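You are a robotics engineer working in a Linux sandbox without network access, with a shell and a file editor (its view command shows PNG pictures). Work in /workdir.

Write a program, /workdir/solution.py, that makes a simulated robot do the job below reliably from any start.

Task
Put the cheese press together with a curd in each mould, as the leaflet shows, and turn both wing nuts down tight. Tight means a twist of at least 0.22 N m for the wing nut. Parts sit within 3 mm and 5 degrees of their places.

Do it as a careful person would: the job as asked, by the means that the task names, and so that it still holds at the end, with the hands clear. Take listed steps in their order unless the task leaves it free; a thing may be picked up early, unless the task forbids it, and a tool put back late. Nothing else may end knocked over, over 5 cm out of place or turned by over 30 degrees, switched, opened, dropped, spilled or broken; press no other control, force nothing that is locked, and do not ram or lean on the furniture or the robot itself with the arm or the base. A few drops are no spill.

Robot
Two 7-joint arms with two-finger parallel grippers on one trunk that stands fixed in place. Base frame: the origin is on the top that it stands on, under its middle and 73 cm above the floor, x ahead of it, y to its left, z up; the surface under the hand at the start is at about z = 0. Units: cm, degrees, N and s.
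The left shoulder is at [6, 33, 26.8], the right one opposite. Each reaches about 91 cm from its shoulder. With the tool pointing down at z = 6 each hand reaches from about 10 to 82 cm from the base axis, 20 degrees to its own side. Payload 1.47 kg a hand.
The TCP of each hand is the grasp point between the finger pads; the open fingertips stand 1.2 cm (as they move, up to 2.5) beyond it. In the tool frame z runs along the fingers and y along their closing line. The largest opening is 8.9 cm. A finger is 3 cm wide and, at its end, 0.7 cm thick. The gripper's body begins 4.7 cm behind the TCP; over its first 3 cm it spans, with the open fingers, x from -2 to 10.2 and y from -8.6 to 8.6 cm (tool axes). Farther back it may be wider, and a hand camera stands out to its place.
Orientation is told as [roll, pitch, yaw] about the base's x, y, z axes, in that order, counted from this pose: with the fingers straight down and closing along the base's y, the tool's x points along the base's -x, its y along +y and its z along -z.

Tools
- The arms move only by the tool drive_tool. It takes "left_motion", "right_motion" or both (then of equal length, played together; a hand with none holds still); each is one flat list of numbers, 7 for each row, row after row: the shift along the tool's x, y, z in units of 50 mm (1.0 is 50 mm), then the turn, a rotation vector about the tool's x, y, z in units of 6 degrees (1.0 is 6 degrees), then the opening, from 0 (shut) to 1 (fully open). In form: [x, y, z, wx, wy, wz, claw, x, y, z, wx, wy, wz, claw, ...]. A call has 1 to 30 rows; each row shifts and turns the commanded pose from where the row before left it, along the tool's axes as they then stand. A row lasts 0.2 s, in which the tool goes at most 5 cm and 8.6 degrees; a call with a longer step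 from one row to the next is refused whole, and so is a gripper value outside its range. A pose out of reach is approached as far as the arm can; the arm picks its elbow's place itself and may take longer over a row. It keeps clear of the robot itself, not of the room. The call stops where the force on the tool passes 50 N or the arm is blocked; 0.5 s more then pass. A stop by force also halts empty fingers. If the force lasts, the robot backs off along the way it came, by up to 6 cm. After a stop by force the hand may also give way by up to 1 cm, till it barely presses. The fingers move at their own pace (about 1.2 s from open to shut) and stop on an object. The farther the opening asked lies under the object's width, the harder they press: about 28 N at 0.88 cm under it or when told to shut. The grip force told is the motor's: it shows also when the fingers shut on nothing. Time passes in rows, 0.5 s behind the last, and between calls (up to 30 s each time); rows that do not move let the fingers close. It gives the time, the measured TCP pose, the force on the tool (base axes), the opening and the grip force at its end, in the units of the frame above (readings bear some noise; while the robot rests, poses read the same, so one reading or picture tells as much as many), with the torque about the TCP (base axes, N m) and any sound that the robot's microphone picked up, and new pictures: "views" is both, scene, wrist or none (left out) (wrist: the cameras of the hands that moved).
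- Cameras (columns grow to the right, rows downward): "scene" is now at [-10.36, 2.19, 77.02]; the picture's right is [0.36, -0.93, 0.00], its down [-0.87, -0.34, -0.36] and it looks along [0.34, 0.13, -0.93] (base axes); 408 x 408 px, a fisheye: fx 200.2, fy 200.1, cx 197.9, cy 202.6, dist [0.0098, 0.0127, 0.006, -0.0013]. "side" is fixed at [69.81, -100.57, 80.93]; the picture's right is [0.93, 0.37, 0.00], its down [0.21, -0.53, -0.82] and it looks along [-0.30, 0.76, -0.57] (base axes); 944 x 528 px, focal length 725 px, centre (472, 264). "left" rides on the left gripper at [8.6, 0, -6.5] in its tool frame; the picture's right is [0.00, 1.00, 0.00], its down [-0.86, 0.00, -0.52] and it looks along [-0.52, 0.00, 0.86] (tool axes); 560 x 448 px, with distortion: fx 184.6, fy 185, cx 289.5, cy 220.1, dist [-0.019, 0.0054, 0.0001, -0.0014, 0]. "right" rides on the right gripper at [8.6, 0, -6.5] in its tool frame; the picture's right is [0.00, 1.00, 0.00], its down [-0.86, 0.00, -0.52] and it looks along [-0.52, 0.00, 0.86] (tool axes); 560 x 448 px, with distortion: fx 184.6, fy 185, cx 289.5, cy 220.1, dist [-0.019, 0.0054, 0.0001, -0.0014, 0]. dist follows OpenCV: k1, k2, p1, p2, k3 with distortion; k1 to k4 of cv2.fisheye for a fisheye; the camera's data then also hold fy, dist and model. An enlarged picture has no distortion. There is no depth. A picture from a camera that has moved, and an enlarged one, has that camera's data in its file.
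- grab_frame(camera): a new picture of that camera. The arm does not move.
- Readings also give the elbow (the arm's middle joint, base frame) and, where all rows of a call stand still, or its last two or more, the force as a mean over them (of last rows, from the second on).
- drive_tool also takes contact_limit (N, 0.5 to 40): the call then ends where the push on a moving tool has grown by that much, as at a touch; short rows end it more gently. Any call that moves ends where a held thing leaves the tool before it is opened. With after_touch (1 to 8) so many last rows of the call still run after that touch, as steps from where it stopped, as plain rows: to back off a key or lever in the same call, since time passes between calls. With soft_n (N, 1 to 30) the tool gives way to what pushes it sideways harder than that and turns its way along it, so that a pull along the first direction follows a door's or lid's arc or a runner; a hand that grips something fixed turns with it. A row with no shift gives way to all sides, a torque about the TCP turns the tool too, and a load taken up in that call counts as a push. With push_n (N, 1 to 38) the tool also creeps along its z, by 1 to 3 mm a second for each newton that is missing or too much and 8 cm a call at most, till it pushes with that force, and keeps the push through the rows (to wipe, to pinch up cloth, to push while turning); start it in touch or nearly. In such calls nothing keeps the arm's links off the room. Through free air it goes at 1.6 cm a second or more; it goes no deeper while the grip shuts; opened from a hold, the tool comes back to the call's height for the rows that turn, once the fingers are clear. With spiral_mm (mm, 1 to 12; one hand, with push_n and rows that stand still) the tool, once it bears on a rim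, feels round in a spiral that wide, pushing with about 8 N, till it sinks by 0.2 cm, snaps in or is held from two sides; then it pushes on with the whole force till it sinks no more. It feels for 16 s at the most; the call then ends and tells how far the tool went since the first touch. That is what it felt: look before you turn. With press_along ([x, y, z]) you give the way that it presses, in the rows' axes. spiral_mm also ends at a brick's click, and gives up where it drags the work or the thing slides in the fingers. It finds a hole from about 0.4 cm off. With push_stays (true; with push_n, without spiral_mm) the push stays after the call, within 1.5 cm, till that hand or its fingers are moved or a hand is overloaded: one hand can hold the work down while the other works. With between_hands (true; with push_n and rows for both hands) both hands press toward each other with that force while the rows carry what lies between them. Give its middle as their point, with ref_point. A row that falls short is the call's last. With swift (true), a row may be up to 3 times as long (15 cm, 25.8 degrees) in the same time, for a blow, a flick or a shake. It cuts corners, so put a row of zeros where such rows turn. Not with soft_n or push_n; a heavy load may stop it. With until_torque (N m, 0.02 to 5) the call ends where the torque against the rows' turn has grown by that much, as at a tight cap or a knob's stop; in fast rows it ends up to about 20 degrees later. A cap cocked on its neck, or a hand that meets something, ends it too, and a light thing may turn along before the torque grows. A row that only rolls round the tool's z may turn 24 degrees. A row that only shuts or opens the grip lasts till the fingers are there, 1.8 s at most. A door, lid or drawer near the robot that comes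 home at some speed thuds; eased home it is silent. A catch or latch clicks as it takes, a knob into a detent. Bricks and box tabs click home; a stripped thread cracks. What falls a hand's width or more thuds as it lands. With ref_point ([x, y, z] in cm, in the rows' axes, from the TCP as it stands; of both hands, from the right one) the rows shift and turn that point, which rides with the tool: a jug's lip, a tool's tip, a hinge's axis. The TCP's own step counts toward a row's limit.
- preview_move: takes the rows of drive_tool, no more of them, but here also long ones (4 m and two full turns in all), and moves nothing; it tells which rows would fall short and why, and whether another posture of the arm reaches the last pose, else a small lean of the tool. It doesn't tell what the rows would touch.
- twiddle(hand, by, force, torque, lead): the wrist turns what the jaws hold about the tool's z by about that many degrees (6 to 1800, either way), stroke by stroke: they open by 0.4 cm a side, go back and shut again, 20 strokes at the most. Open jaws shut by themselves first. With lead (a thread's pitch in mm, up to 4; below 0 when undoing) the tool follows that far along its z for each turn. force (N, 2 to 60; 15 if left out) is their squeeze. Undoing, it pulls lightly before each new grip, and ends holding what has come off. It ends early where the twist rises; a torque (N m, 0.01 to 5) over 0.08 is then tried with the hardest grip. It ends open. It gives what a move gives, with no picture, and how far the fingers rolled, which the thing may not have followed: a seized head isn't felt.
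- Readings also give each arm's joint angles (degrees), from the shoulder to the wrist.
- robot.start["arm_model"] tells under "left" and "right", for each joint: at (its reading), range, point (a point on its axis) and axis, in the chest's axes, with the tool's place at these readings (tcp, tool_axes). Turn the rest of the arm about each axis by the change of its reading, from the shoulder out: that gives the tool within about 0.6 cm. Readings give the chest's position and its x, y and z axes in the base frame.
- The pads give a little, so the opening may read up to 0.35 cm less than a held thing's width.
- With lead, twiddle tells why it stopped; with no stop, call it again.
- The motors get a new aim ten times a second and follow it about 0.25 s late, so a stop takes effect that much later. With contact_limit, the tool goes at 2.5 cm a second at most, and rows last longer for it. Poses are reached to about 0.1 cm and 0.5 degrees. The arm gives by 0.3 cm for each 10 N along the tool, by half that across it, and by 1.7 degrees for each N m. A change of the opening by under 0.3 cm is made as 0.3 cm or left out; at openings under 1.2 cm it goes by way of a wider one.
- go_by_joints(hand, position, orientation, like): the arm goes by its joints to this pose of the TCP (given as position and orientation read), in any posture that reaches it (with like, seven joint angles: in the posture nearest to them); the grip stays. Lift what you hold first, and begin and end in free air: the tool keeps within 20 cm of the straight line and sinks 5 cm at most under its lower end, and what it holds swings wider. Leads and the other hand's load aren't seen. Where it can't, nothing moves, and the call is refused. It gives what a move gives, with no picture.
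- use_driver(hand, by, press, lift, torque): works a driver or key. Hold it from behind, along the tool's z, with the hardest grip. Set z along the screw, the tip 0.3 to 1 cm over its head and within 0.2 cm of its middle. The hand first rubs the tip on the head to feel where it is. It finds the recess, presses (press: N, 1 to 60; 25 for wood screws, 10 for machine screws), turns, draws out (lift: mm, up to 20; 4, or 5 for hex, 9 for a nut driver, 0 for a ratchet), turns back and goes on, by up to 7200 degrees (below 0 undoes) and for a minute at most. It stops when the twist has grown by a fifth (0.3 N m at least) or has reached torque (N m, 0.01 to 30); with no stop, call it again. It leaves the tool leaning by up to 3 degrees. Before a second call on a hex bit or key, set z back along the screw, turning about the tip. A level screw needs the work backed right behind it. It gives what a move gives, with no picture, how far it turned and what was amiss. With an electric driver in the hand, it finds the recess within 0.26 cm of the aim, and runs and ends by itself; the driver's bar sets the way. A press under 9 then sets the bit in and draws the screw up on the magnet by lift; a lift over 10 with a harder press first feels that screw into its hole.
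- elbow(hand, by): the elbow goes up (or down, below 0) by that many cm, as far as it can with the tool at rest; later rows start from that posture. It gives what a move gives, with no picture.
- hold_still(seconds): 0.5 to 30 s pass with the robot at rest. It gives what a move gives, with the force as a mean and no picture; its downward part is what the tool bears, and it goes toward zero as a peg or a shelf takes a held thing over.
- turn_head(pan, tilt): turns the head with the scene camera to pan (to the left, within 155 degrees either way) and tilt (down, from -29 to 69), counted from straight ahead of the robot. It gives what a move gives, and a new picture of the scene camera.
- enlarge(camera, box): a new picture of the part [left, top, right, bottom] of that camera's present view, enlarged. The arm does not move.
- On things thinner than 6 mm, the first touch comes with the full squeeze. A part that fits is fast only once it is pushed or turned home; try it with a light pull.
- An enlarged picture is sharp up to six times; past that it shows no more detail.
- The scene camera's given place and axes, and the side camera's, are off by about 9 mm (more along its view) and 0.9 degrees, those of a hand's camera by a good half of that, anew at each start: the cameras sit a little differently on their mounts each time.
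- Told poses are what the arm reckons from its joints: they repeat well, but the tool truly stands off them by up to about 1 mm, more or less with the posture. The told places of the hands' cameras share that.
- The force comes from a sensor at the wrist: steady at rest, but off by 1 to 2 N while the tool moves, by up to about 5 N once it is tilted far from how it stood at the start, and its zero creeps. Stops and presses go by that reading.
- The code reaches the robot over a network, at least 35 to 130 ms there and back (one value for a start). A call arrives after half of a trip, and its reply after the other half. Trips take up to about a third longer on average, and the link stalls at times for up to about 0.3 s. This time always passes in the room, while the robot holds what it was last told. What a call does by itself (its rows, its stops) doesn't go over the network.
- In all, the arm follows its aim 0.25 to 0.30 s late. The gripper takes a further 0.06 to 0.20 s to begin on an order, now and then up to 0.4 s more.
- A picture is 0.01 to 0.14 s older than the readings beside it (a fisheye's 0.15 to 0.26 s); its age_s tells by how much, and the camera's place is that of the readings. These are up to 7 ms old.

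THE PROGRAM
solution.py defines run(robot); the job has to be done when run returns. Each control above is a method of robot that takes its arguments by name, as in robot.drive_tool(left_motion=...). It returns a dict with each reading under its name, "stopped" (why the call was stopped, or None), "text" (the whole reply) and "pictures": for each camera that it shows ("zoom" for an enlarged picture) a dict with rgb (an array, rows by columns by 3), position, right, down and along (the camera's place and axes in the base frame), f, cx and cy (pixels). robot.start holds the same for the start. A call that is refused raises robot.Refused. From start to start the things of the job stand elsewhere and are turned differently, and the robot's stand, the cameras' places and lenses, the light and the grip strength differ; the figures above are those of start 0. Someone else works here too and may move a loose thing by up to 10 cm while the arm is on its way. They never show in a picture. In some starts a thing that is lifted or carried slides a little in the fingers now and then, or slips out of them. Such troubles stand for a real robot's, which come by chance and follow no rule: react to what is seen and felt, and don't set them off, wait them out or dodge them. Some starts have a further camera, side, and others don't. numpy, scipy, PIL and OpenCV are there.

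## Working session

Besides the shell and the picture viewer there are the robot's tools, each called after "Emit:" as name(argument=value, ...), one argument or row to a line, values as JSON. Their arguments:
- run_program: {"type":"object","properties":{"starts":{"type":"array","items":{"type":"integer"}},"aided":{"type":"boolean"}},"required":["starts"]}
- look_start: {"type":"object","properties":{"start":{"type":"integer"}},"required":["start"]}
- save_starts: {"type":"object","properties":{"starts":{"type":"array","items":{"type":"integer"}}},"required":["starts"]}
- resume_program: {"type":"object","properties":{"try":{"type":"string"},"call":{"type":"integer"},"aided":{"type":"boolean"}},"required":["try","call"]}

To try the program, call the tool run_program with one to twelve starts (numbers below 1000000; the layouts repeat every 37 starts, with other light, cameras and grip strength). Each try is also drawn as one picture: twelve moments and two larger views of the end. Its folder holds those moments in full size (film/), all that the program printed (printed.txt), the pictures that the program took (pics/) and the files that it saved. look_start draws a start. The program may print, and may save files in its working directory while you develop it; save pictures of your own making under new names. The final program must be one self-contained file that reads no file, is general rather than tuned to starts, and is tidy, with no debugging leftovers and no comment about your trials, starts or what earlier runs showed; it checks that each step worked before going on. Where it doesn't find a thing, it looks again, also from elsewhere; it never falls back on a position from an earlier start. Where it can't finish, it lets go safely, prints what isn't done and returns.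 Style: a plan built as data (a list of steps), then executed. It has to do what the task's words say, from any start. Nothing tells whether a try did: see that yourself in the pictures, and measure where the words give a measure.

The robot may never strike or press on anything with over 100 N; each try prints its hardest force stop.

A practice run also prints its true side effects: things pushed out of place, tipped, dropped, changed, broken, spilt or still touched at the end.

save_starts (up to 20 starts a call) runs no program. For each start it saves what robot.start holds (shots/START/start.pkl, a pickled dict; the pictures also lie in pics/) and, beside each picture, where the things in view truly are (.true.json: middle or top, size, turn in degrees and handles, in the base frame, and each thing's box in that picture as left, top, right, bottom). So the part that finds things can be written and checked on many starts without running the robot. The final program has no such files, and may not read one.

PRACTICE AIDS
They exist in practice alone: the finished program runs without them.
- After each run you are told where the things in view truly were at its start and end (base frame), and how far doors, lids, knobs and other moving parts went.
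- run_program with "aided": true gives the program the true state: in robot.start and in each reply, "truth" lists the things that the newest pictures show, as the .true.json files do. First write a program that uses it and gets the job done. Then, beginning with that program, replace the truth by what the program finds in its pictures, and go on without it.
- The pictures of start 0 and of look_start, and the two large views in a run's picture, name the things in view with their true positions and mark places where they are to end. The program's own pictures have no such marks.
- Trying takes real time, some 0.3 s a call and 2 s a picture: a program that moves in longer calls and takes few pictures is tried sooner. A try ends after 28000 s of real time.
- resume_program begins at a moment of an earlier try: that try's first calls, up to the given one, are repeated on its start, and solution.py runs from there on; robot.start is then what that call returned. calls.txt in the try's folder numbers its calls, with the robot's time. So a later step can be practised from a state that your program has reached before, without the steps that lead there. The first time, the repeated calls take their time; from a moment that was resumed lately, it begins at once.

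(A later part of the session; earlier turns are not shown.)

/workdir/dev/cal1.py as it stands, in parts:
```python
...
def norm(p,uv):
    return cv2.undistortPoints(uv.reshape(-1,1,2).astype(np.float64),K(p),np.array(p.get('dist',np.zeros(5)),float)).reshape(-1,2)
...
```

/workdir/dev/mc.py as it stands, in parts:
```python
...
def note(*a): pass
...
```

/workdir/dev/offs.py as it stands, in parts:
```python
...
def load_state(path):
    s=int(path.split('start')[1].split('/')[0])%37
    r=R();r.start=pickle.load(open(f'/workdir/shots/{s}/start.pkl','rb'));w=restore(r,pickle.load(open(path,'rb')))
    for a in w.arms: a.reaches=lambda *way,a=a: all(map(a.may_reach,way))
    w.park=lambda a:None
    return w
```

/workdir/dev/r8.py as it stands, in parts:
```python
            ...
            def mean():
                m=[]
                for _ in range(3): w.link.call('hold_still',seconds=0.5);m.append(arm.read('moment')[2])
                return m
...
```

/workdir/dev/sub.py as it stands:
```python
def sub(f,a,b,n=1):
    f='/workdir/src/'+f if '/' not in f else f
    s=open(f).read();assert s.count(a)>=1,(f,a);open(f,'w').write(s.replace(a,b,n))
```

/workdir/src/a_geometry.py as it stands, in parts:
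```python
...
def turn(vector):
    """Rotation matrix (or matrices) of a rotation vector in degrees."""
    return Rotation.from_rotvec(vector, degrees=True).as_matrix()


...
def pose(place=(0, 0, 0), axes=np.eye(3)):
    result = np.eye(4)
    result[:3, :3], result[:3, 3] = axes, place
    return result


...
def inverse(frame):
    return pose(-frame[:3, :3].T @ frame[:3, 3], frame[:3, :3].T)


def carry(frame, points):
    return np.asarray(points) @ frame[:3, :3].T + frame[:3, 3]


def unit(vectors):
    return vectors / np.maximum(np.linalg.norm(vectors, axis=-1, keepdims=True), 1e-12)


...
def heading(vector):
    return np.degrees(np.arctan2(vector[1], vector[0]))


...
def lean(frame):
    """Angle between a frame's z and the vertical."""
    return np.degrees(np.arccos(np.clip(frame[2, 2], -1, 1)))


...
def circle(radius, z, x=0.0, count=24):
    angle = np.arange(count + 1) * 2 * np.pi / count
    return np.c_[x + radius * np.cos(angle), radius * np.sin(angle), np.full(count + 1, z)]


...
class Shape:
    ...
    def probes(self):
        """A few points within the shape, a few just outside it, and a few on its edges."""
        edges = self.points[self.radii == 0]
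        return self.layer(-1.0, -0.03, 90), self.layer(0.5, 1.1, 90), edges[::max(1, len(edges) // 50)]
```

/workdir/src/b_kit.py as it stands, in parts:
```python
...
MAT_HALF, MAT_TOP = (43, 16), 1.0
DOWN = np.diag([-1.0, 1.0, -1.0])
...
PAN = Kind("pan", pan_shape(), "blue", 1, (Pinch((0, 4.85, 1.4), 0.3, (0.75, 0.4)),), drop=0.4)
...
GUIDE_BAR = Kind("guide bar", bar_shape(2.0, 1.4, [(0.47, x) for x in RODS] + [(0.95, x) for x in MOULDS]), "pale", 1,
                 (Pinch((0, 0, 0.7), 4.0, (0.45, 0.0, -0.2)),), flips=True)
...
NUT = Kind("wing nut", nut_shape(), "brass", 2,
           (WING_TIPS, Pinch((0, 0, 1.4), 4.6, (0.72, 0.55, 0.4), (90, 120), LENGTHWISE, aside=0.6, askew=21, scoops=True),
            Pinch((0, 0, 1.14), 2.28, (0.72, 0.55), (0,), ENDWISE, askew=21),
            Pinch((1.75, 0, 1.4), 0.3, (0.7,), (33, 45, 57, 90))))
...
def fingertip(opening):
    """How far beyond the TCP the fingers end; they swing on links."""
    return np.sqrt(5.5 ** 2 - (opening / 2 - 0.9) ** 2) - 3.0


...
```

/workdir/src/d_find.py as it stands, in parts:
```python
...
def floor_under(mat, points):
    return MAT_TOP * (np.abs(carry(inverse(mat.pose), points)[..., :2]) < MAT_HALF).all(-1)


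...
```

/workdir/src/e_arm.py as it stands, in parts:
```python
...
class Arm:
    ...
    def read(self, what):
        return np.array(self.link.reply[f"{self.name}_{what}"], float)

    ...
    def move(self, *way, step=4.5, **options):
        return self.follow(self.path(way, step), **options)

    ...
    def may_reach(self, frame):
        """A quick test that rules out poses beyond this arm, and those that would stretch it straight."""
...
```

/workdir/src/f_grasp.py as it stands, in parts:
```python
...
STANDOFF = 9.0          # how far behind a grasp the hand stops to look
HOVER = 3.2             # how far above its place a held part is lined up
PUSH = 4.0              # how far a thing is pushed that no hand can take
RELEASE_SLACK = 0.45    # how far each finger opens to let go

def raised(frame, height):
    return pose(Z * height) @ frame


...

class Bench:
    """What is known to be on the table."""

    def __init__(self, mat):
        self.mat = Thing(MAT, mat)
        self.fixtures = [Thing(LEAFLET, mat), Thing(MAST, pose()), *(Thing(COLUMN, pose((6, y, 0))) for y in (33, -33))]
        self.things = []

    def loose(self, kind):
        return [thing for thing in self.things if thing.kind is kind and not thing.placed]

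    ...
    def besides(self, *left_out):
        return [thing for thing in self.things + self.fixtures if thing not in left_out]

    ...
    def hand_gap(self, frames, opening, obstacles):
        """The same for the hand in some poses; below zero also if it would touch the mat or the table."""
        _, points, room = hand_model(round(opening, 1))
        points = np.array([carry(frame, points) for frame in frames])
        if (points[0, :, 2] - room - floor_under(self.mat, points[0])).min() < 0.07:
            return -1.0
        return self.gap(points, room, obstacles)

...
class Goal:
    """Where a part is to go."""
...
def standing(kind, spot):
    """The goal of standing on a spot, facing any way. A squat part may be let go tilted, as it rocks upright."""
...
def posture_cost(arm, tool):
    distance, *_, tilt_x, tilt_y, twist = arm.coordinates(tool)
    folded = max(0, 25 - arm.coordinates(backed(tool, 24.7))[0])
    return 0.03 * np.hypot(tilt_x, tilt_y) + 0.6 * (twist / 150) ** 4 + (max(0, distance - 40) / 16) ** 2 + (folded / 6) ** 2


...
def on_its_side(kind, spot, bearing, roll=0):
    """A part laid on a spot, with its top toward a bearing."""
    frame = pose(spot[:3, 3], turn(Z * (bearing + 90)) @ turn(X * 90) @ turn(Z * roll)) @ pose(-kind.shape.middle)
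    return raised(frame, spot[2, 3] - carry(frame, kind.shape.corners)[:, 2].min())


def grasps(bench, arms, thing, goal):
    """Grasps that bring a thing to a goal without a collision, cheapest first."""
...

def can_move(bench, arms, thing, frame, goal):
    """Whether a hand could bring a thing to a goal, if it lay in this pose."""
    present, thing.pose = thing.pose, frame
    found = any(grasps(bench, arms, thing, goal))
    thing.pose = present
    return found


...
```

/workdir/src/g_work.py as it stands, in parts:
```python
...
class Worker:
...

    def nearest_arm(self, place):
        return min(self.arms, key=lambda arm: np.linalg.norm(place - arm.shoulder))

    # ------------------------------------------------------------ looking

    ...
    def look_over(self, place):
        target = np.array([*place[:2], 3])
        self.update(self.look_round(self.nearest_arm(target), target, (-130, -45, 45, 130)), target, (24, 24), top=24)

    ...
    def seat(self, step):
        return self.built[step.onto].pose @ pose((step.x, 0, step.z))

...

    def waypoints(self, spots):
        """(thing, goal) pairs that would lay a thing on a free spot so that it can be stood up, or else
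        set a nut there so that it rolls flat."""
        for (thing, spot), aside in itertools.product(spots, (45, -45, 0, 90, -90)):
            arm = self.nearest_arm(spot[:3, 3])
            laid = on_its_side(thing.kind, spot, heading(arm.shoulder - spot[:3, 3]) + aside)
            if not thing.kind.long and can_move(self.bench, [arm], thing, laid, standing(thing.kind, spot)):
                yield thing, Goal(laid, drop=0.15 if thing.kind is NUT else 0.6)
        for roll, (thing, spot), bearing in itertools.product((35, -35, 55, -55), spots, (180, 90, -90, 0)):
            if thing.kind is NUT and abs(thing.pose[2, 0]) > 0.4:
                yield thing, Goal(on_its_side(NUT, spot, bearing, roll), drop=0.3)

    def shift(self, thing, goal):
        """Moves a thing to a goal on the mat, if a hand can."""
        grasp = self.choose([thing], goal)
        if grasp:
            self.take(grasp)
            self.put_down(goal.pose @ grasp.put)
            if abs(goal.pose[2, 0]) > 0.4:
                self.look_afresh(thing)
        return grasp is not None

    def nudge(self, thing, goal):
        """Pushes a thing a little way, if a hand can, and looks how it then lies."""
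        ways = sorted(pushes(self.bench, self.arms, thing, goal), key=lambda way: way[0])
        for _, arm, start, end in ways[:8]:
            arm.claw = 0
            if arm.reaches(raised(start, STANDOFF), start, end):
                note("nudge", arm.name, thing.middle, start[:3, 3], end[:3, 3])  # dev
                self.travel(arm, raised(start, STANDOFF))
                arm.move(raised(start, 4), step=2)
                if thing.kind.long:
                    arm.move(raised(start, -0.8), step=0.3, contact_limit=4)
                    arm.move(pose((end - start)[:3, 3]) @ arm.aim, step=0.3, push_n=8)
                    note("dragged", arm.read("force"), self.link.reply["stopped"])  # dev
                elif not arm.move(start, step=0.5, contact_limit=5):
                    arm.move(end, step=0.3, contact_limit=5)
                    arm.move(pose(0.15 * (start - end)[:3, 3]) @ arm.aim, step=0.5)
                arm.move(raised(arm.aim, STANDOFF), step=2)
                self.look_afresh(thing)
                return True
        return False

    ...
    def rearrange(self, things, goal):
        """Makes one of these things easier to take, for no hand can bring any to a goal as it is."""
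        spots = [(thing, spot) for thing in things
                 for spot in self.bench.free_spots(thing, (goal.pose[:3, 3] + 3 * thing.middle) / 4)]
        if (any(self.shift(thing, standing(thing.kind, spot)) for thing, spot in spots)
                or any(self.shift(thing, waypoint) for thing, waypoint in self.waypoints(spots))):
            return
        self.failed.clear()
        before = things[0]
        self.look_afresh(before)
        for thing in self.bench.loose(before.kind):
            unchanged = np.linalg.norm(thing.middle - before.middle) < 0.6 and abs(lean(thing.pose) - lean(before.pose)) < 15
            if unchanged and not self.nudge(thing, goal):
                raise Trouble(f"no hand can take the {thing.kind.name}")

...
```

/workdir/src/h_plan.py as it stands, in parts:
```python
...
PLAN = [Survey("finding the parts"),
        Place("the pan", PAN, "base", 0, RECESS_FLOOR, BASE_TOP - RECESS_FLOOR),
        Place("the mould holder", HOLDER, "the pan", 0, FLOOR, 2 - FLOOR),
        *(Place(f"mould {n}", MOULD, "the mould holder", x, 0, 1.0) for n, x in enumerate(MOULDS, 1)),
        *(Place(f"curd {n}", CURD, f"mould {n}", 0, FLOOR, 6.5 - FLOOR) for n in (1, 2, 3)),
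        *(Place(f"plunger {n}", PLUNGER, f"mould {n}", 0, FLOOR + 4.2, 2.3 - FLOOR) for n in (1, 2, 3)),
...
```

```bash
cd /workdir; cp -r src src_bak8; cat > /tmp/e.py <<'EOF'
exec(open('dev/sub.py').read())
s=open('src/f_grasp.py').read()
i=s.index('def can_move(')
s=s[:i]+'''def can_move(bench, arms, thing, goal, supposed, frame):
    """Whether a hand could bring a thing to a goal, if it or another thing lay in this pose."""
    present, supposed.pose = supposed.pose, frame
    found = any(grasps(bench, arms, thing, goal))
    supposed.pose = present
    return found


def waypoints(bench, arms, spots):
    """(thing, goal) pairs that lay a thing on a free spot so that it can be stood up, or else a nut so that it rolls flat."""
    for (thing, spot), aside in itertools.product(spots, (45, -45, 0, 90, -90)):
        arm = nearest(arms, spot[:3, 3])
        laid = on_its_side(thing.kind, spot, heading(arm.shoulder - spot[:3, 3]) + aside)
        if not thing.kind.long and can_move(bench, [arm], thing, standing(thing.kind, spot), thing, laid):
            yield thing, Goal(laid, drop=0.15 if thing.kind is NUT else 0.6)
    for roll, (thing, spot), bearing in itertools.product((35, -35, 55, -55), spots, (180, 90, -90, 0)):
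        if thing.kind is NUT and abs(thing.pose[2, 0]) > 0.4:
            yield thing, Goal(on_its_side(NUT, spot, bearing, roll), drop=0.3)


def clearings(bench, arms, things, goal):
    """(neighbour, goal) pairs that set a loose neighbour a little aside, so that one of these things can be taken."""
    for distance, thing, other in itertools.product((2, 4), things, bench.things):
        body = carry(other.pose, other.kind.shape.probes[2])
        if other.placed or other is thing or lean(other.pose) > 2 or thing.distance(body).min() > 3:
            continue
        for shift in circle(distance, 0, count=12):
            frame = pose(shift) @ other.pose
            if (floor_under(bench.mat, frame[:3, 3] + circle(2.5, 0)).all() and frame[2, 3] > MAT_TOP / 2
                    and bench.gap(body + shift, 0, bench.besides(other)) > 0.8 and can_move(bench, arms, thing, goal, other, frame)):
                yield other, Goal(frame)


def pushes(bench, arms, thing, goal):
    """Ways to push a thing into the open with the shut fingers: (cost, arm, the tool's first pose, its last)."""
    kind, others = thing.kind, bench.besides(thing)
    body = carry(thing.pose, np.r_[kind.shape.corners, kind.shape.probes[2]])
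    on_mat = body[:, 2].min() > MAT_TOP / 2
    bearings = heading(thing.pose[:3, 0]) + np.array([0, 180]) if kind.long else np.arange(0, 360, 15)
    for bearing, distance in itertools.product(bearings, (4, 9, 14, 19) if kind.long else (4,)):
        along, across = (turn(Z * bearing) @ axis for axis in (X, Y))
        past_edge = (np.abs(carry(inverse(bench.mat.pose), body + distance * along))[:, :2] - MAT_HALF).max(1)
        room = -past_edge.max() if on_mat else past_edge.min()
        gap = bench.gap(body + np.outer((distance / 2, distance), along)[:, None], 0, others)
        if kind.long:
            fit = room > -3 and gap > -0.2 and can_move(bench, arms, thing, goal, thing, pose(distance * along) @ thing.pose)
        else:
            fit = room > 0 and gap > 0.2 and past_edge.mean() < 8
        if not fit:
            continue
        behind = thing.middle + along * (((body - thing.middle) @ along).min() - 1.4)
        track = behind + np.outer(np.linspace(0, distance + 0.75, 2 + distance), along)
        swept = track + np.outer((1.6, -1.6), across)[:, None] - 0.8 * along
        track[:, 2] = max(floor_under(bench.mat, swept).max() + 0.2, body[:, 2].max() - 1.2) + fingertip(0)
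        steadiness = min(np.ptp(body @ across) / np.ptp(body @ along), 3)
        for arm, side in itertools.product(arms, (-90, 90)):
            frames = [pose(place, turn(Z * (bearing + side)) @ DOWN) for place in track]
            down = [raised(frames[0], height) for height in (3, 6, STANDOFF)]
            if (arm.may_reach(frames[0]) and arm.may_reach(frames[-1]) and bench.hand_gap(frames + down, 0, others) > 0.1
                    and bench.hand_gap(frames[:1] + down, 0, [thing]) > 0.1):
                cost = posture_cost(arm, frames[0]) + distance / 4 - min(room, 3) - gap - 0.5 * steadiness
                yield cost, arm, frames[0], frames[-1]
'''
s=s.replace("PUSH = 4.0              # how far a thing is pushed that no hand can take\n","")
s=s.replace('''class Bench:
''','''def nearest(arms, place):
    return min(arms, key=lambda arm: np.linalg.norm(place - arm.shoulder))


class Bench:
''')
open('src/f_grasp.py','w').write(s)
s=open('src/g_work.py').read()
i=s.index('    def waypoints('); j=s.index('    def shift(')
s=s[:i]+s[j:]
s=s.replace('''    def nearest_arm(self, place):
        return min(self.arms, key=lambda arm: np.linalg.norm(place - arm.shoulder))

''','')
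s=s.replace('self.nearest_arm(','nearest(self.arms, ')
s=s.replace('''                if thing.kind.long:
                    arm.move(raised(start, -0.8), step=0.3, contact_limit=4)
                    arm.move(pose((end - start)[:3, 3]) @ arm.aim, step=0.3, push_n=8)
                    note("dragged", arm.read("force"), self.link.reply["stopped"])  # dev
                elif not arm.move(start, step=0.5, contact_limit=5):
                    arm.move(end, step=0.3, contact_limit=5)
                    arm.move(pose(0.15 * (start - end)[:3, 3]) @ arm.aim, step=0.5)
''','''                if not arm.move(start, step=0.5, contact_limit=5):
                    arm.move(end, step=0.3, contact_limit=6)
                    arm.move(pose(0.6 * unit((start - end)[:3, 3])) @ arm.aim, step=0.5)
''')
s=s.replace('''        if (any(self.shift(thing, standing(thing.kind, spot)) for thing, spot in spots)
                or any(self.shift(thing, waypoint) for thing, waypoint in self.waypoints(spots))):
            return
''','''        moves = itertools.chain(((thing, standing(thing.kind, spot)) for thing, spot in spots),
                                waypoints(self.bench, self.arms, spots), clearings(self.bench, self.arms, things, goal))
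        if any(self.shift(*move) for move in moves):
            return
''')
open('src/g_work.py','w').write(s)
EOF
python3 /tmp/e.py; grep -n "can_move\|waypoints\|nearest_arm\|PUSH" dev/*.py | head; grep -n "def circle" -A4 src/a_geometry.py; cat dev/offs.py dev/r13.py dev/build.sh; cat dev/mc.py
```

```text
dev/mc.py:32:                _,arm,s,e=ways[0];thing.pose=pose(unit((e-s)[:3,3])*PUSH)@thing.pose;log+='p'
dev/r10.py:4:    nut=w.built[f'wing nut {n}'];arm=w.nearest_arm(nut.middle);arm.claw=5.8
dev/r5.py:18:            nut=w.built[f'wing nut {n}'];arm=w.nearest_arm(nut.middle);arm.claw=5.8
dev/r6.py:18:                    note('== lay',any(w.shift(t,g) for t,g in w.waypoints([(t,s) for t in up for s in w.bench.free_spots(t,t.middle)])))
dev/r7.py:18:            nut=w.built[f'wing nut {n}'];arm=w.nearest_arm(nut.middle);arm.claw=5.8
dev/r8.py:22:            nut=w.built[f'wing nut {n}'];arm=w.nearest_arm(nut.middle);arm.claw=5.8
123:def circle(radius, z, x=0.0, count=24):
124-    angle = np.arange(count + 1) * 2 * np.pi / count
125-    return np.c_[x + radius * np.cos(angle), radius * np.sin(angle), np.full(count + 1, z)]
126-
127-
import sys,glob;sys.path.insert(0,'/workdir/dev')
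exec(compile(open('/workdir/solution.py').read(),'solution.py','exec'))
def note(*a): print(*[f'{x:.2f}' if isinstance(x,(float,np.floating)) else x for x in a])
class R: pass
def load_state(path):
    s=int(path.split('start')[1].split('/')[0])%37
    r=R();r.start=pickle.load(open(f'/workdir/shots/{s}/start.pkl','rb'));w=restore(r,pickle.load(open(path,'rb')))
    for a in w.arms: a.reaches=lambda *way,a=a: all(map(a.may_reach,way))
    w.park=lambda a:None
    return w
# resume and do only a few steps
_r=run
def run(robot):
    global Worker
    w=begin(robot);Worker=lambda *a:w
    k=PLAN.index(w.undone()[0]);PLAN[k+STEPS:]=[]
    _run(robot);note('RESULT',[s.name for s in w.undone()][:1],'real',time.time()-_T0)
STEPS=2
cd /workdir; cat src/[a-i]_*.py dev/hooks.py "$@" > solution.py; python3 -m pyflakes solution.py 2>/dev/null | head
exec(open('/workdir/dev/offs.py').read())
def note(*a): pass
rng=np.random.default_rng(int(sys.argv[2]) if len(sys.argv)>2 else 0)
CL={'mould':(3,[(90,0),(180,0)]),'curd':(7,[(90,0)]),'plunger':(10,[(106.5,0)]),'spacer':(12,[(90,0)]),'washer':(16,[(0,0),(90,0)]),'guide bar':(13,[(90,0)]),'press bar':(14,[(90,0)]),'wing nut':(18,[(90,18),(122,0),(180,0)]),'mould holder':(1,[(90,0),(180,0)]),'pan':(0,[(180,0)])}
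for name in sys.argv[1].split(','):
  i,poses=CL[name];step=PLAN[i+1]
  for tilt,roll in poses:
    res=[];t0=time.time()
    for k in range(10):
        run=['025_start2','025_start15','025_start1'][k%3]
        w=load_state(f'/workdir/runs/{run}/state_{i:02d}.pkl');b=w.bench;th=b.loose(step.kind)[0]
        b.things=[t for t in b.things if t is th or t.kind is not th.kind or t.placed]
        while 1:
            p=b.mat.pose[:3,3]+[rng.uniform(-21,15),rng.uniform(-47,47),0]
            f=pose(p,turn(Z*rng.uniform(0,360))@turn(X*tilt)@turn(Z*roll))@pose(-th.kind.shape.middle)
            C=carry(f,th.kind.shape.corners);fl=floor_under(b.mat,C)
            if fl.min()!=fl.max(): continue
            f=raised(f,fl[0]-C[:,2].min())
            if b.gap(carry(f,np.r_[th.kind.shape.corners,th.kind.shape.probes[0]]),0,b.besides(th))>0.3: break
        th.pose=f;m0=th.middle-b.mat.pose[:3,3];log=''
        def shift(thing,goal):
            g=w.choose([thing],goal)
            if g:
                globals()['log']+='s' if lean(goal.pose)<45 else f'l{g.drop:.2f}_'
                sp=goal.pose@g.put;thing.pose=sp if lean(sp)>45 else levelled(sp,MAT_TOP)
                if thing.kind is NUT and 45<lean(sp): thing.pose=on_its_side(NUT,pose((*thing.middle[:2],1)),heading(sp[:3,2]),18)
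            return g is not None
        def nudge(thing,goal):
            global log
            ways=sorted(pushes(b,w.arms,thing,goal),key=lambda e:e[0])
            if ways:
                _,arm,s,e=ways[0];thing.pose=pose(unit((e-s)[:3,3])*PUSH)@thing.pose;log+='p'
                if thing.kind is NUT and lean(thing.pose)>170: thing.pose=on_its_side(NUT,pose((*thing.middle[:2],thing.middle[2]-1.14)),heading((e-s)[:3,3])+180,18)
            return bool(ways)
        w.shift=shift;w.nudge=nudge;w.look_afresh=lambda t:None;seat=w.seat(step);goal=Goal(seat,step.entry+HOVER,step.kind.drop,3 if step.kind is NUT else 62)
        try:
            for n in range(7):
                if w.choose([th],goal): log+=str(n);break
                w.rearrange([th],goal)
            else: log+='LOOP'
        except Trouble as t: log+=f'FAIL{n}({m0[0]:.0f},{m0[1]:.0f};{heading(f[:3,2]):.0f};gap{b.gap(carry(f,th.kind.shape.corners),0,b.besides(th)):.1f})'
        res.append(log)
    print(name,tilt,roll,' '.join(res),round(time.time()-t0),flush=True)
```

```bash
cd /workdir; sed -i 's/unit((e-s)\[:3,3\])\*PUSH/(e-s)[:3,3]-0.75*unit((e-s)[:3,3])/' dev/mc.py; bash dev/build.sh dev/r13.py; cat > /tmp/t5.py <<'EOF'
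exec(open('/workdir/dev/offs.py').read())
w=load_state('/workdir/runs/034_start11/state_t105.pkl');b=w.bench;pan=b.loose(PAN)[0];step=PLAN[1]
goal=Goal(w.seat(step),step.entry+HOVER,step.kind.drop)
t=time.time()
for o,g in clearings(b,w.arms,[pan],goal): print(o.kind.name,g.pose[:3,3],any(grasps(b,w.arms,o,g)),time.time()-t)
print(list(pushes(b,w.arms,pan,goal)))
w=load_state('/workdir/runs/025_start2/state_13.pkl');b=w.bench;bar=b.loose(GUIDE_BAR)[0];step=PLAN[14]
goal=Goal(w.seat(step),step.entry+HOVER,step.kind.drop);print(step.name,bar.middle,w.built['base'].middle)
bar.pose[0,3]=w.built['base'].pose[0,3]-6.5-2.4
print(any(grasps(b,w.arms,bar,goal)))
for c,a,s,e in pushes(b,w.arms,bar,goal): print(c,a.name,s[:3,3],e[:3,3])
EOF
python3 /tmp/t5.py; cat dev/hooks.py | head -60; ls runs/034_start12 | grep state_[rt]
```

```text
mould holder [33.38 41.42  1.  ] True 0.7467305660247803
mould holder [33.11 42.42  1.  ] True 0.7956433296203613
mould holder [32.38 43.15  1.  ] True 0.8746018409729004
mould holder [32.38 39.69  1.  ] True 1.0091676712036133
mould holder [33.11 40.42  1.  ] True 1.0557191371917725
mould holder [33.38 41.42  1.  ] True 1.1038398742675781
mould holder [34.85 43.42  1.  ] True 1.2719080448150635
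mould holder [33.38 44.88  1.  ] True 1.3152751922607422
mould holder [33.38 37.95  1.  ] True 1.4081928730010986
mould holder [34.85 39.42  1.  ] True 1.45371675491333
[]
the guide bar [17.35  4.97  0.7 ] [35.64  3.99 10.17]
False


# ---- dev hooks
import pickle, time, traceback, os
np.set_printoptions(precision=2,suppress=True,linewidth=250)
_F=None;_T0=time.time();_W=None;_N=[0]
def note(*a):
    global _F
    if _F is None:_F=open('out.txt','w')
    c=_W.link.reply['clock'] if _W else 0
    print(f'{c:6.1f} #{_N[0]}',*[f'{x:.2f}' if isinstance(x,(float,np.floating)) else x for x in a],file=_F,flush=True)
def DEBUG(kind,rated,g): note('  detect',kind.name,' '.join(f'({f.trust:.2f} n{f.count} {f.pose[:3,3].round().astype(int)} {lean(f.pose):.0f})' for f in sorted(rated,key=lambda f:-f.trust)[:4]))
REC=[];_S={};DELTA=False
def SHOW(view,kind,fr,tag=''):
    mid=carry(fr,kind.shape.middle);ax=turn(Z*heading(view.tool[:3,0]));T=_TRUTH.get('now',[])
    if T:
        arm=_W.arms[view.side<0];REC.append(dict(call=_N[0],kind=kind.name,tag=tag,pose=fr,mid=mid,tool=view.tool,aim=arm.aim,side=view.side,truth=[{k:t[k] for k in('name','centre','yaw','tilt')} for t in T],corr=arm.correction))
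    im=_S.get(id(view))
    if im is None or im[0] is not view: _S.clear();im=_S[id(view)]=(view,view.rgb[...,::-1].copy(),_N[0])
    sh=kind.shape;P=carry(fr,sh.outline(carry(inverse(fr),view.eye)));ok=view.open_to(P,[(sh,fr,-.03)])
    for u in view.project(P[ok])[0]: cv2.circle(im[1],tuple(np.round(u*16).astype(int).tolist()),14,(255,0,255),-1,cv2.LINE_AA,4)
    cv2.imwrite(f'ov_{im[2]:04d}.jpg',im[1])
_TRUTH={}
def truth_of(w,thing):
    T=[t for t in _TRUTH.get('now',[]) if np.linalg.norm(np.array(t['centre'])-thing.middle)<1.5 and t['name'].split()[-1][:4] in thing.kind.name+' round']
    note('  truth',thing.middle,[(t['name'],t['centre'],t['foot_top_z'],t['tilt'],t['yaw']) for t in T])
class Counted:
    def __init__(s,r): s._r=r;s.start=r.start;s.Refused=r.Refused
    def __getattr__(s,k):
        f=getattr(s._r,k)
        def g(**kw):
            _N[0]+=1;r=f(**kw)
            if k=='enlarge': _SIDES[_N[0]]=kw['camera']
            if k=='enlarge' and _W and DELTA:
                a=[a for a in _W.arms if a.name==kw['camera']][0];note('  delta',differences(np.array([pose(a.aim[:3,3]),pose(a.pose[:3,3])]))[0,:3],turn_vector(a.pose[:3,:3]@a.aim[:3,:3].T))
            if r.get('truth'): _TRUTH['now']=r['truth']['things'] if isinstance(r['truth'],dict) else r['truth']
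            if k=='preview_move' and 'fall short' in r['text']: note('  preview',r['text'][:150].replace('\n',' '))
            elif k not in('preview_move','enlarge') and r.get('stopped'): note('  stop',r['stopped'][:70])
            return r
        return g
KINDS={k.name:k for k in(BASE,*PARTS)}
def dump(w,tag):
    b=w.bench
    if not w.built: return
    pickle.dump(dict(call=_N[0],sides=_SIDES,tag=tag,key=KEY(w.link.reply),mat=b.mat.pose,things=[(t.kind.name,t.pose,t.placed) for t in b.things],built={k:b.things.index(t) for k,t in w.built.items()},
        arms=[dict(correction=a.correction,bias=a.bias,aim=a.aim,claw=a.claw,lens={**a.lens,'rgb':np.zeros(a.lens['rgb'].shape[:2]+(0,),np.uint8)}) for a in w.arms]),open(f'state_{tag}.pkl','wb'))
    note('=====',tag)
    if REC: pickle.dump(REC,open('rec.pkl','wb'))
def KEY(r): return np.r_[r['left_joint angles'],r['right_joint angles'],r['left_position'],r['right_position'],r['clock']/10]
def find_state(robot):
    import glob
    if robot.start['clock']<1: return None
    best=min(((np.abs(d['key']-KEY(robot.start)).max(),i,d) for i,f in enumerate(sorted(glob.glob('/workdir/runs/*/state_*.pkl'))[::-1][:400]) for d in [pickle.load(open(f,'rb'))] if 'key' in d),key=lambda e:e[:2])
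    note('resume',best[0],best[2]['tag']);return best[2]
def restore(robot,d):
    robot.start=dict(robot.start);robot.start['pictures']={n:a['lens'] for n,a in zip(('left','right'),d['arms'])}
    robot.start['pictures']={n:{**p,'rgb':np.zeros(p['rgb'].shape[:2]+(3,),np.uint8)} for n,p in robot.start['pictures'].items()};w=_Worker(robot,PLAN);w.bench=Bench(d['mat']);w.bench.things=[Thing(KINDS[n],p,pl) for n,p,pl in d['things']];w.built={k:w.bench.things[i] for k,i in d['built'].items()}
    w.built[PLAN[0].name]=w.built['base']
    for a,x in zip(w.arms,d['arms']): a.__dict__.update(x)
    _N[0]=d['call'];return w
state_r465.pkl
state_r533.pkl
state_r571.pkl
state_r609.pkl
state_r646.pkl
state_r683.pkl
state_r720.pkl
state_t499.pkl
state_t537.pkl
state_t575.pkl
state_t613.pkl
state_t650.pkl
state_t687.pkl
```

```bash
cd /workdir; sed -i 's/^print(any(grasps/bar.pose[2,3]=1.0;print(any(grasps/' /tmp/t5.py; python3 /tmp/t5.py | tail -5; sed -n 60,90p dev/hooks.py
```

```text
[]
the guide bar [17.35  4.97  0.7 ] [35.64  3.99 10.17]
False
2.444403707119145 left [ 26.07 -12.41   3.63] [26.83  7.32  3.63]
2.226272097654861 right [ 26.07 -12.41   3.63] [26.83  7.32  3.63]
    _N[0]=d['call'];return w

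_SIDES={};_Worker=Worker;_run=run
def begin(robot):
    global _W
    robot=Counted(robot);d=find_state(robot)
    _W=restore(robot,d) if d else _Worker(robot,PLAN)
    return _W
```

Emit:
resume_program(
  try="034_start11",
  call=105,
  aided=true,
)

```text
start 11: the program ran to its end; ended at 259 s after 61 calls; force stops 0; side effects: none; picture: runs/036_start11/film.png
truly, at the start (base frame, cm): blue whey pan middle [21.0, 39.5, 2.0], turned -90.0 degrees; mould holder middle [33.8, 39.5, 2.7], turned -90.0 degrees; cheese mould middle [10.0, -11.0, 3.3], turned -44.0 degrees; curd round middle [28.2, -13.0, 3.1], turned -90.0 degrees; wooden plunger middle [36.5, -13.0, 4.6], turned -90.0 degrees; cheese mould middle [19.5, -21.5, 4.3], turned -90.0 degrees; curd round middle [28.2, -21.5, 3.1], turned -90.0 degrees; wooden plunger middle [38.3, -20.3, 4.6], turned 139.0 degrees; cheese mould middle [17.7, -33.8, 4.3], turned 96.0 degrees; curd round middle [26.2, -29.3, 3.1], turned 2.0 degrees; wooden plunger middle [47.9, -35.7, 4.1], turned -137.0 degrees; pale guide bar middle [18.5, 9.0, 1.7], turned -90.0 degrees; dark press bar middle [42.5, 9.0, 1.9], turned -90.0 degrees; red spacer middle [43.0, 36.0, 5.0], turned -90.0 degrees; thick washer middle [43.0, 48.0, 2.1], turned -90.0 degrees; red spacer middle [41.1, 29.6, 5.0], turned 53.0 degrees
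truly, at the end (base frame, cm): blue whey pan middle [30.6, 9.0, 4.1], turned -90.0 degrees; mould holder middle [30.6, 9.1, 5.2], turned -90.0 degrees; cheese mould middle [10.0, -11.0, 3.3], turned -44.0 degrees; curd round middle [28.2, -13.0, 3.1], turned -90.0 degrees; wooden plunger middle [36.5, -13.0, 4.6], turned -90.0 degrees; cheese mould middle [19.5, -21.5, 4.3], turned -90.0 degrees; curd round middle [28.2, -21.5, 3.1], turned -90.0 degrees; wooden plunger middle [38.3, -20.3, 4.6], turned 139.0 degrees; cheese mould middle [17.7, -33.8, 4.3], turned 96.0 degrees; curd round middle [26.2, -29.3, 3.1], turned 2.0 degrees; wooden plunger middle [47.9, -35.7, 4.1], turned -137.0 degrees; pale guide bar middle [18.5, 9.0, 1.7], turned -90.0 degrees; dark press bar middle [42.5, 9.0, 1.9], turned -90.0 degrees; red spacer middle [43.0, 36.0, 5.0], turned -90.0 degrees; thick washer middle [43.0, 48.0, 2.1], turned -90.0 degrees; red spacer middle [41.1, 29.6, 5.0], turned 53.0 degrees
The press is put together and both wing nuts are tight.
```

Emit:
resume_program(
  try="034_start12",
  call=533,
  aided=true,
)

```text
start 12: the program ran to its end; ended at 1043 s after 182 calls; force stops 0; side effects: none; picture: runs/037_start12/film.png
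truly, at the start (base frame, cm): blue whey pan middle [26.0, 34.5, 2.0], turned -90.0 degrees; mould holder middle [38.8, 34.5, 2.7], turned -90.0 degrees; cheese mould middle [20.6, -18.6, 4.3], turned -71.0 degrees; curd round middle [33.2, -18.0, 3.1], turned -90.0 degrees; wooden plunger middle [41.5, -18.0, 4.6], turned -90.0 degrees; cheese mould middle [24.5, -26.5, 4.3], turned -90.0 degrees; curd round middle [31.9, -25.7, 3.1], turned 83.0 degrees; wooden plunger middle [41.5, -26.5, 4.6], turned -90.0 degrees; cheese mould middle [18.1, -36.5, 3.9], turned -108.0 degrees; curd round middle [28.1, -36.5, 3.1], turned -75.0 degrees; wooden plunger middle [49.8, -38.1, 4.6], turned 14.0 degrees; pale guide bar middle [23.5, 4.0, 1.7], turned -90.0 degrees; dark press bar middle [47.5, 4.0, 1.9], turned -90.0 degrees; red spacer middle [46.9, 29.9, 5.0], turned 75.0 degrees; thick washer middle [48.0, 43.0, 2.1], turned -90.0 degrees; red spacer middle [46.6, 25.6, 5.0], turned -90.0 degrees
truly, at the end (base frame, cm): blue whey pan middle [35.7, 3.9, 4.1], turned -90.0 degrees; mould holder middle [35.8, 3.9, 5.2], turned -90.0 degrees; cheese mould middle [35.9, 3.8, 6.7], turned -64.0 degrees; curd round middle [36.1, -2.9, 6.0], turned -91.0 degrees; wooden plunger middle [35.7, 3.9, 11.7], turned -94.0 degrees; cheese mould middle [35.9, -2.8, 6.7], turned -71.0 degrees; curd round middle [36.0, 3.6, 6.0], turned 83.0 degrees; wooden plunger middle [35.8, -2.8, 11.7], turned -101.0 degrees; cheese mould middle [35.8, 10.7, 6.7], turned -155.0 degrees; curd round middle [35.9, 10.7, 6.0], turned -82.0 degrees; wooden plunger middle [35.7, 10.7, 11.7], turned 16.0 degrees; pale guide bar middle [35.6, 4.0, 12.3], turned -90.0 degrees; dark press bar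 middle [35.6, 4.0, 16.2], turned -90.0 degrees; red spacer middle [35.6, -10.1, 7.6], turned 91.0 degrees; thick washer middle [35.5, -10.2, 17.3], turned -82.0 degrees; red spacer middle [35.6, 18.1, 7.6], turned -87.0 degrees
At wing nut 2: the wing nut is no longer where it was
At wing nut 2: the right hand did not get there: stopped in row 12 (right hand): the held thing left the tool; the commanded pose is now the measured one
The press is put together and both wing nuts are tight.
```

```bash
cd /workdir; cut -c1-220 runs/036_start11/out.txt | grep -v recheck | head -30; echo; cut -c1-250 runs/037_start12/out.txt | grep -v "recheck\|stroke\|  seat" | head -70
```

```text
   0.0 #0 resume 0.10 t105
 169.7 #106 grasp left mould holder 0.00 [ 26.74  18.35   2.84   0.     0.   -18.93] [ 28.65  17.09   2.84   0.     0.   -17.67] [0.   0.   1.84] 8.90 0.00
 175.7 #109 refit mould holder [ 0.01 -0.04  0.09  0.    0.   -0.02] 0.96 0.96 278
 182.9 #112 gripped False 7.75 27.1 [-1.7 -0.6  2.9] [ 0.08 -0.02 -0.03]
 185.4 #115 hold [ 0.03  0.02 -0.09  0.02 -0.05  0.12] 0.82 0.92 235 7.75 27.2
 187.3 #118 hold [ 0.01 -0.   -0.01 -0.04  0.05 -0.03] 0.81 0.93 235 7.75 26.6
 189.1 #120   stop stopped in row 11 (left hand): the force on the tool changed by as muc
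 191.9 #120 lower True 0.13 [-1.5  0.8  1.3] [-0.29 -0.14 -0.11]
 195.8 #123 ===== r123
 195.8 #124 grasp left pan 1.43 [20.87 18.31  4.1  -0.   -0.   71.67] [ 37.85 -39.17   6.2    0.    -0.   129.16] [ 0.   -4.85  3.1 ] 2.10 0.00
 199.4 #127 refit base [ 0.01  0.   -0.01 -0.    0.   -0.01] 0.97 0.99 249
 203.8 #130 refit pan [ 0.07 -0.04 -0.04 -0.   -0.    0.01] 0.96 1.00 179
 210.5 #133 gripped False 0.27 25.0 [ 0.1 -0.1  0. ] [-0.07 -0.06  0.04]
 213.0 #136 hold [-0.06  0.02  0.03 -0.75 -0.31 -0.03] 0.92 0.99 132 0.27 24.9
 217.9 #139 hold [-0.02 -0.01  0.02 -0.83  0.17  0.11] 0.90 0.99 133 0.27 25.6
 217.9 #139 refit base [-0.    0.01 -0.   -0.    0.    0.06] 0.98 0.88 37
 219.4 #141   stop stopped in row 9 (left hand): the force on the tool changed by as much
 222.1 #141 lower True -0.03 [-0.3 -0.1 -0.8] [-0.05 -0.08  0.01]
 226.2 #145 judge pan [-0.07  0.1  -0.03  0.02  0.01 -0.14] 0.97 1.00 181
 226.2 #145 judge pan [-0.08  0.08 -0.08 -0.25 -0.02 -0.13] 0.97 1.00 181
 226.2 #145 ===== 01
 226.2 #146 grasp left mould holder 0.97 [ 28.65  17.09   2.84   0.    -0.   -17.67] [ 34.23 -44.11   5.34   0.    -0.    44.01] [0.   0.   1.84] 8.90 0.00
 230.9 #149 refit mould holder [-0.08  0.04  0.09  0.    0.    0.28] 0.97 0.96 277
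 238.2 #152 gripped False 7.75 27.1 [-0.9 -0.9  4.9] [ 0.57 -0.03  0.24]
 240.6 #155 hold [ 0.04  0.01 -0.06 -0.02  0.09  0.05] 0.81 0.91 236 7.75 26.5
 246.0 #158 hold [ 0.    0.01 -0.    0.04  0.04 -0.06] 0.83 0.94 236 7.75 26.6
 246.0 #158 refit pan [ 0.05  0.05 -0.05  0.   -0.    0.07] 0.85 0.99 134
 247.4 #160   stop stopped in row 13 (left hand): the force on the tool changed by as muc
 250.7 #160 lower True 0.13 [-0.8  0.2 -0.2] [-0.15 -0.13 -0.03]
 254.5 #164 judge mould holder [-0.02  0.04  0.07  0.04  0.   -0.  ] 0.94 0.96 168

   0.0 #0 resume 0.02 r533
 783.8 #534 grasp right wing nut 14.09 [  34.21   10.71    3.46    0.      0.   -133.98] [32.79 11.97  3.96 60.    0.18 78.2 ] [-2.   0.   1.6] 6.40 0.00
 787.3 #537 refit wing nut [  0.38  -0.41   0.29 -20.92 -17.33  -7.95] 0.30 0.69 102
 787.3 #537 TROUBLE the wing nut is no longer where it was 
 787.3 #537 ===== t537
 807.3 #551   base [ 0.04 -0.05  0.03  0.   -0.    0.13] 0.83 478
 807.3 #551   detect wing nut (0.77 n367 [ 40 -26   2] 120) (0.76 n369 [ 40 -26   2] 122) (0.51 n306 [ 40 -27   2] 49) (0.51 n366 [ 40 -26   1] 4)
 807.3 #551 things [('wing nut', [39.7, -26.7, 1.8], 120)]
 807.3 #552 grasp right wing nut 13.44 [33.71  9.62  3.42  0.37 -0.24 48.15] [ 32.93  12.56   3.69 -25.28  16.15  44.87] [1.81 0.   1.07] 6.40 0.15
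 816.5 #555 refit wing nut [ 0.04 -0.05 -0.03 -1.9   0.52  0.  ] 0.93 0.99 97
 821.8 #558   stop stopped in row 6 (right hand): the force on the tool changed by as muc
 823.5 #558 surface True -0.01 [ 0.2 -0.9  2.3]
 825.8 #560 gripped False 4.6 24.8 [-0.5 -0.9  3.2] [0.11 0.   0.  ]
 828.2 #563 hold [ 0.25 -0.    0.03 -0.04  6.25 -0.08] 0.82 0.99 72 4.6 25.1
 831.0 #566 hold [ 0.09 -0.03  0.01  0.13  1.48 -0.13] 0.72 0.99 70 4.6 25.1
 832.2 #568   stop stopped in row 11 (right hand): the force on the tool changed by as mu
 835.2 #568 lower True -0.05 [ 0.1 -1.1  1.1] [ 0.09 -0.01 -0.06]
 838.9 #571 ===== r571
 838.9 #572 grasp right wing nut 14.12 [  32.25   11.35    3.46   -0.     -0.   -133.92] [ 32.65  12.75   3.96 -29.84 -52.05 -42.57] [-2.   0.   1.6] 6.40 0.00
 846.1 #575 refit wing nut [ 0.27  0.03  0.33  0.69 -1.99 17.17] 0.93 0.97 98
 851.4 #578   stop stopped in row 7 (right hand): the force on the tool changed by as muc
 853.5 #578 surface True -0.14 [-0.2 -0.5  1.5]
 856.4 #580 gripped False 4.47 27.4 [ 0.1 -0.6  0.6] [ 0.08  0.01 -0.01]
 858.9 #583 hold [ 0.14 -0.11  0.    0.09 -0.78  0.01] 0.94 0.96 101 4.47 27.5
 862.8 #586 hold [ 0.03 -0.01 -0.02 -0.07  0.14 -0.1 ] 0.95 0.99 100 4.47 27.3
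 864.0 #588   stop stopped in row 12 (right hand): the held thing left the tool; the comm
 867.4 #588 TROUBLE the right hand did not get there: stopped in row 12 (right hand): the held thing left the tool; the commanded pose is now the measured one 
 867.4 #588 ===== t588
 886.3 #602   base [-0.01  0.03  0.02 -0.   -0.   -0.09] 0.84 499
 886.3 #602   detect wing nut (0.78 n381 [ 37 -25   1] 1) (0.77 n381 [ 37 -25   1] 3) (0.75 n381 [ 37 -25   1] 2) (0.75 n376 [ 37 -25   1] 7)
 886.3 #602 things [('wing nut', [37.0, -25.2, 2.1], 0)]
 886.3 #603 grasp right wing nut 0.20 [31.94 14.08  3.82  0.   -0.   60.44] [ 37.36  37.46  21.17   0.    -0.   -37.57] [0.   0.   2.82] 6.40 0.00
 892.7 #606 refit base [-0.08 -0.05  0.    0.   -0.   -0.01] 0.94 0.76 9
 896.0 #609 refit wing nut [ 0.01 -0.03  0.02  0.   -0.    0.61] 0.91 0.97 103
 902.7 #612 gripped False 4.56 23.8 [-0.4 -0.7  1. ] [ 0.11 -0.02  0.  ]
 905.1 #615 hold [ 0.   -0.01  0.03  0.08 -1.28  0.02] 0.92 0.99 95 4.56 23.8
 909.0 #618 hold [ 0.01 -0.   -0.01  0.07 -0.04 -0.08] 0.91 0.99 96 4.56 23.6
 909.0 #618 refit base [ 0.02  0.   -0.   -0.    0.    0.  ] 0.94 0.76 6
 910.5 #620   stop stopped in row 13 (right hand): the force on the tool changed by as mu
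 913.8 #620 lower True -0.06 [-0.1 -1.2  0.9] [ 0.12 -0.04 -0.01]
 917.6 #624 judge wing nut [-0.   -0.08  0.    0.   -0.    0.2 ] 0.93 0.99 101
 917.6 #624 judge wing nut [-0.   -0.1   0.05  0.19  0.09  0.25] 0.93 0.99 101
 917.6 #624 ===== 19
 921.3 #628 refit wing nut [-0.11 -0.03  0.    0.    0.    0.22] 0.95 0.98 92
 923.8 #630 refit wing nut [ 0.11  0.19 -0.    0.    0.   -0.03] 0.94 0.99 91
 933.8 #637 refit wing nut [ 0.16 -0.08 -0.07 -0.   -0.    0.1 ] 0.93 0.99 84
 936.2 #639 refit wing nut [-0.15  0.07 -0.07 -0.    0.   -0.01] 0.93 0.98 84
 946.2 #646 refit wing nut [-0.17  0.05 -0.02  0.    0.    0.63] 0.93 0.99 85
 948.7 #648 refit wing nut [ 0.17 -0.08 -0.06  0.   -0.   -0.01] 0.94 0.99 85
 957.8 #655 refit wing nut [ 0.19 -0.07 -0.04 -0.    0.    0.04] 0.90 0.99 84
 960.3 #657 refit wing nut [-0.15  0.06 -0.07 -0.    0.    0.15] 0.92 0.98 79
 969.7 #664 refit wing nut [-0.15  0.08 -0.07  0.    0.    0.32] 0.93 0.98 79
 972.1 #666 refit wing nut [ 0.17 -0.09 -0.07 -0.   -0.    0.06] 0.92 0.99 79
 980.7 #673 refit wing nut [ 0.17 -0.07 -0.04 -0.    0.    0.38] 0.93 0.99 78
 983.1 #675 refit wing nut [-0.15  0.07 -0.06  0.    0.   -0.  ] 0.92 0.98 79
 992.7 #682 refit wing nut [-0.17  0.08 -0.06  0.    0.    0.09] 0.92 0.99 76
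 995.3 #684 refit wing nut [ 0.2  -0.09 -0.06 -0.    0.   -0.03] 0.93 0.99 76
1004.0 #691 refit wing nut [ 0.19 -0.08 -0.06 -0.    0.    0.41] 0.94 0.99 75
1006.5 #693 refit wing nut [-0.18  0.08 -0.09 -0.    0.    0.05] 0.91 0.98 74
1016.4 #700 refit wing nut [-0.18  0.06 -0.03 -0.   -0.   -0.37] 0.94 0.99 73
1018.8 #702 refit wing nut [ 0.17 -0.06 -0.05  0.   -0.   -0.01] 0.92 0.99 75
1028.5 #709 refit wing nut [ 0.21 -0.06 -0.04 -0.    0.   -0.04] 0.92 0.99 74
1030.9 #711 refit wing nut [-0.19  0.09 -0.08 -0.    0.   -0.04] 0.90 0.98 73
1032.6 #712 ===== 20
1043.4 #715 RESULT [] real 1509.47
```

```bash
cd /workdir; cat dev/replay.py; ls runs | tr '\n' ' '; du -sh runs; df -h . | tail -1
```

```text
exec(open('/workdir/dev/offs.py').read())
import json,resource
def rss(): return resource.getrusage(resource.RUSAGE_SELF).ru_maxrss//1024
@functools.cache
def sides(run): return max((pickle.load(open(f,'rb')).get('sides',{}) for f in glob.glob(f'/workdir/runs/{run}/state_*.pkl')),key=len)
def views_of(run,first,last,w=None,opening=8.9):
    V=[]
    files=sorted(glob.glob(f'/workdir/runs/{run}/pics/*_zoom.json'),key=lambda f:int(f.split('/')[-1].split('_')[0]))
    for (k,cam),f in zip(sorted(sides(run).items()),files):
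        if first<=k<=last:
            f=f[:-5]
            c=json.load(open(f+'.json'));c['rgb']=cv2.imread(f+'.png')[...,::-1].copy();side=1 if cam=='left' else -1
            v=View(c,w.arms[side<0].correction if w else np.eye(4),side);v.hand=[(hand_model(opening)[0],v.tool,.12)];v.call=k;V.append(v)
    return V
def survey_of(run):
    w=load_state(f'/workdir/runs/{run}/state_00.pkl');return w,[v for v in views_of(run,0,_N[0],w) if v.focal>250]
def feats(view):
    rgb=cv2.GaussianBlur(view.rgb,(0,0),0.8).astype(np.float32);green=is_green(rgb)
    mat=np.median(rgb[green],axis=0) if green.mean()>0.01 else rgb.mean()*np.array([0.5,0.72,0.6])
    logs=np.log((rgb+4)/(mat+4));return np.stack([logs[...,0]-logs[...,1],logs[...,2]-logs[...,1],logs[...,1]],-1)
003_start0 004_start0 005_start0 006_start0 007_start0 008_start0 008_start30 008_start6 008_start8 009_start0 009_start15 009_start16 009_start27 009_start29 009_start30 009_start31 009_start8 010_start0 010_start27 010_start8 011_start0 011_start27 012_start0 013_start0 013_start27 013_start8 014_start0 014_start27 014_start8 015_start0 016_start0 017_start0 018_start0 019_start0 020_start0 021_start0 022_start0 023_start0 024_start1 024_start10 024_start13 024_start2 024_start3 024_start7 025_start1 025_start13 025_start15 025_start2 025_start27 025_start6 026_start2 027_start2 028_start2 029_start2 030_start2 031_start2 032_start13 032_start16 032_start20 032_start27 032_start29 032_start3 032_start30 032_start4 032_start5 032_start6 032_start8 032_start9 033_start30 034_start11 034_start12 034_start13 034_start14 034_start16 034_start17 034_start27 034_start29 034_start4 034_start5 034_start6 034_start9 035_start11 036_start11 037_start12 2.9G	runs
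/dev/vda        252G  4.5G   77G   6% /
```

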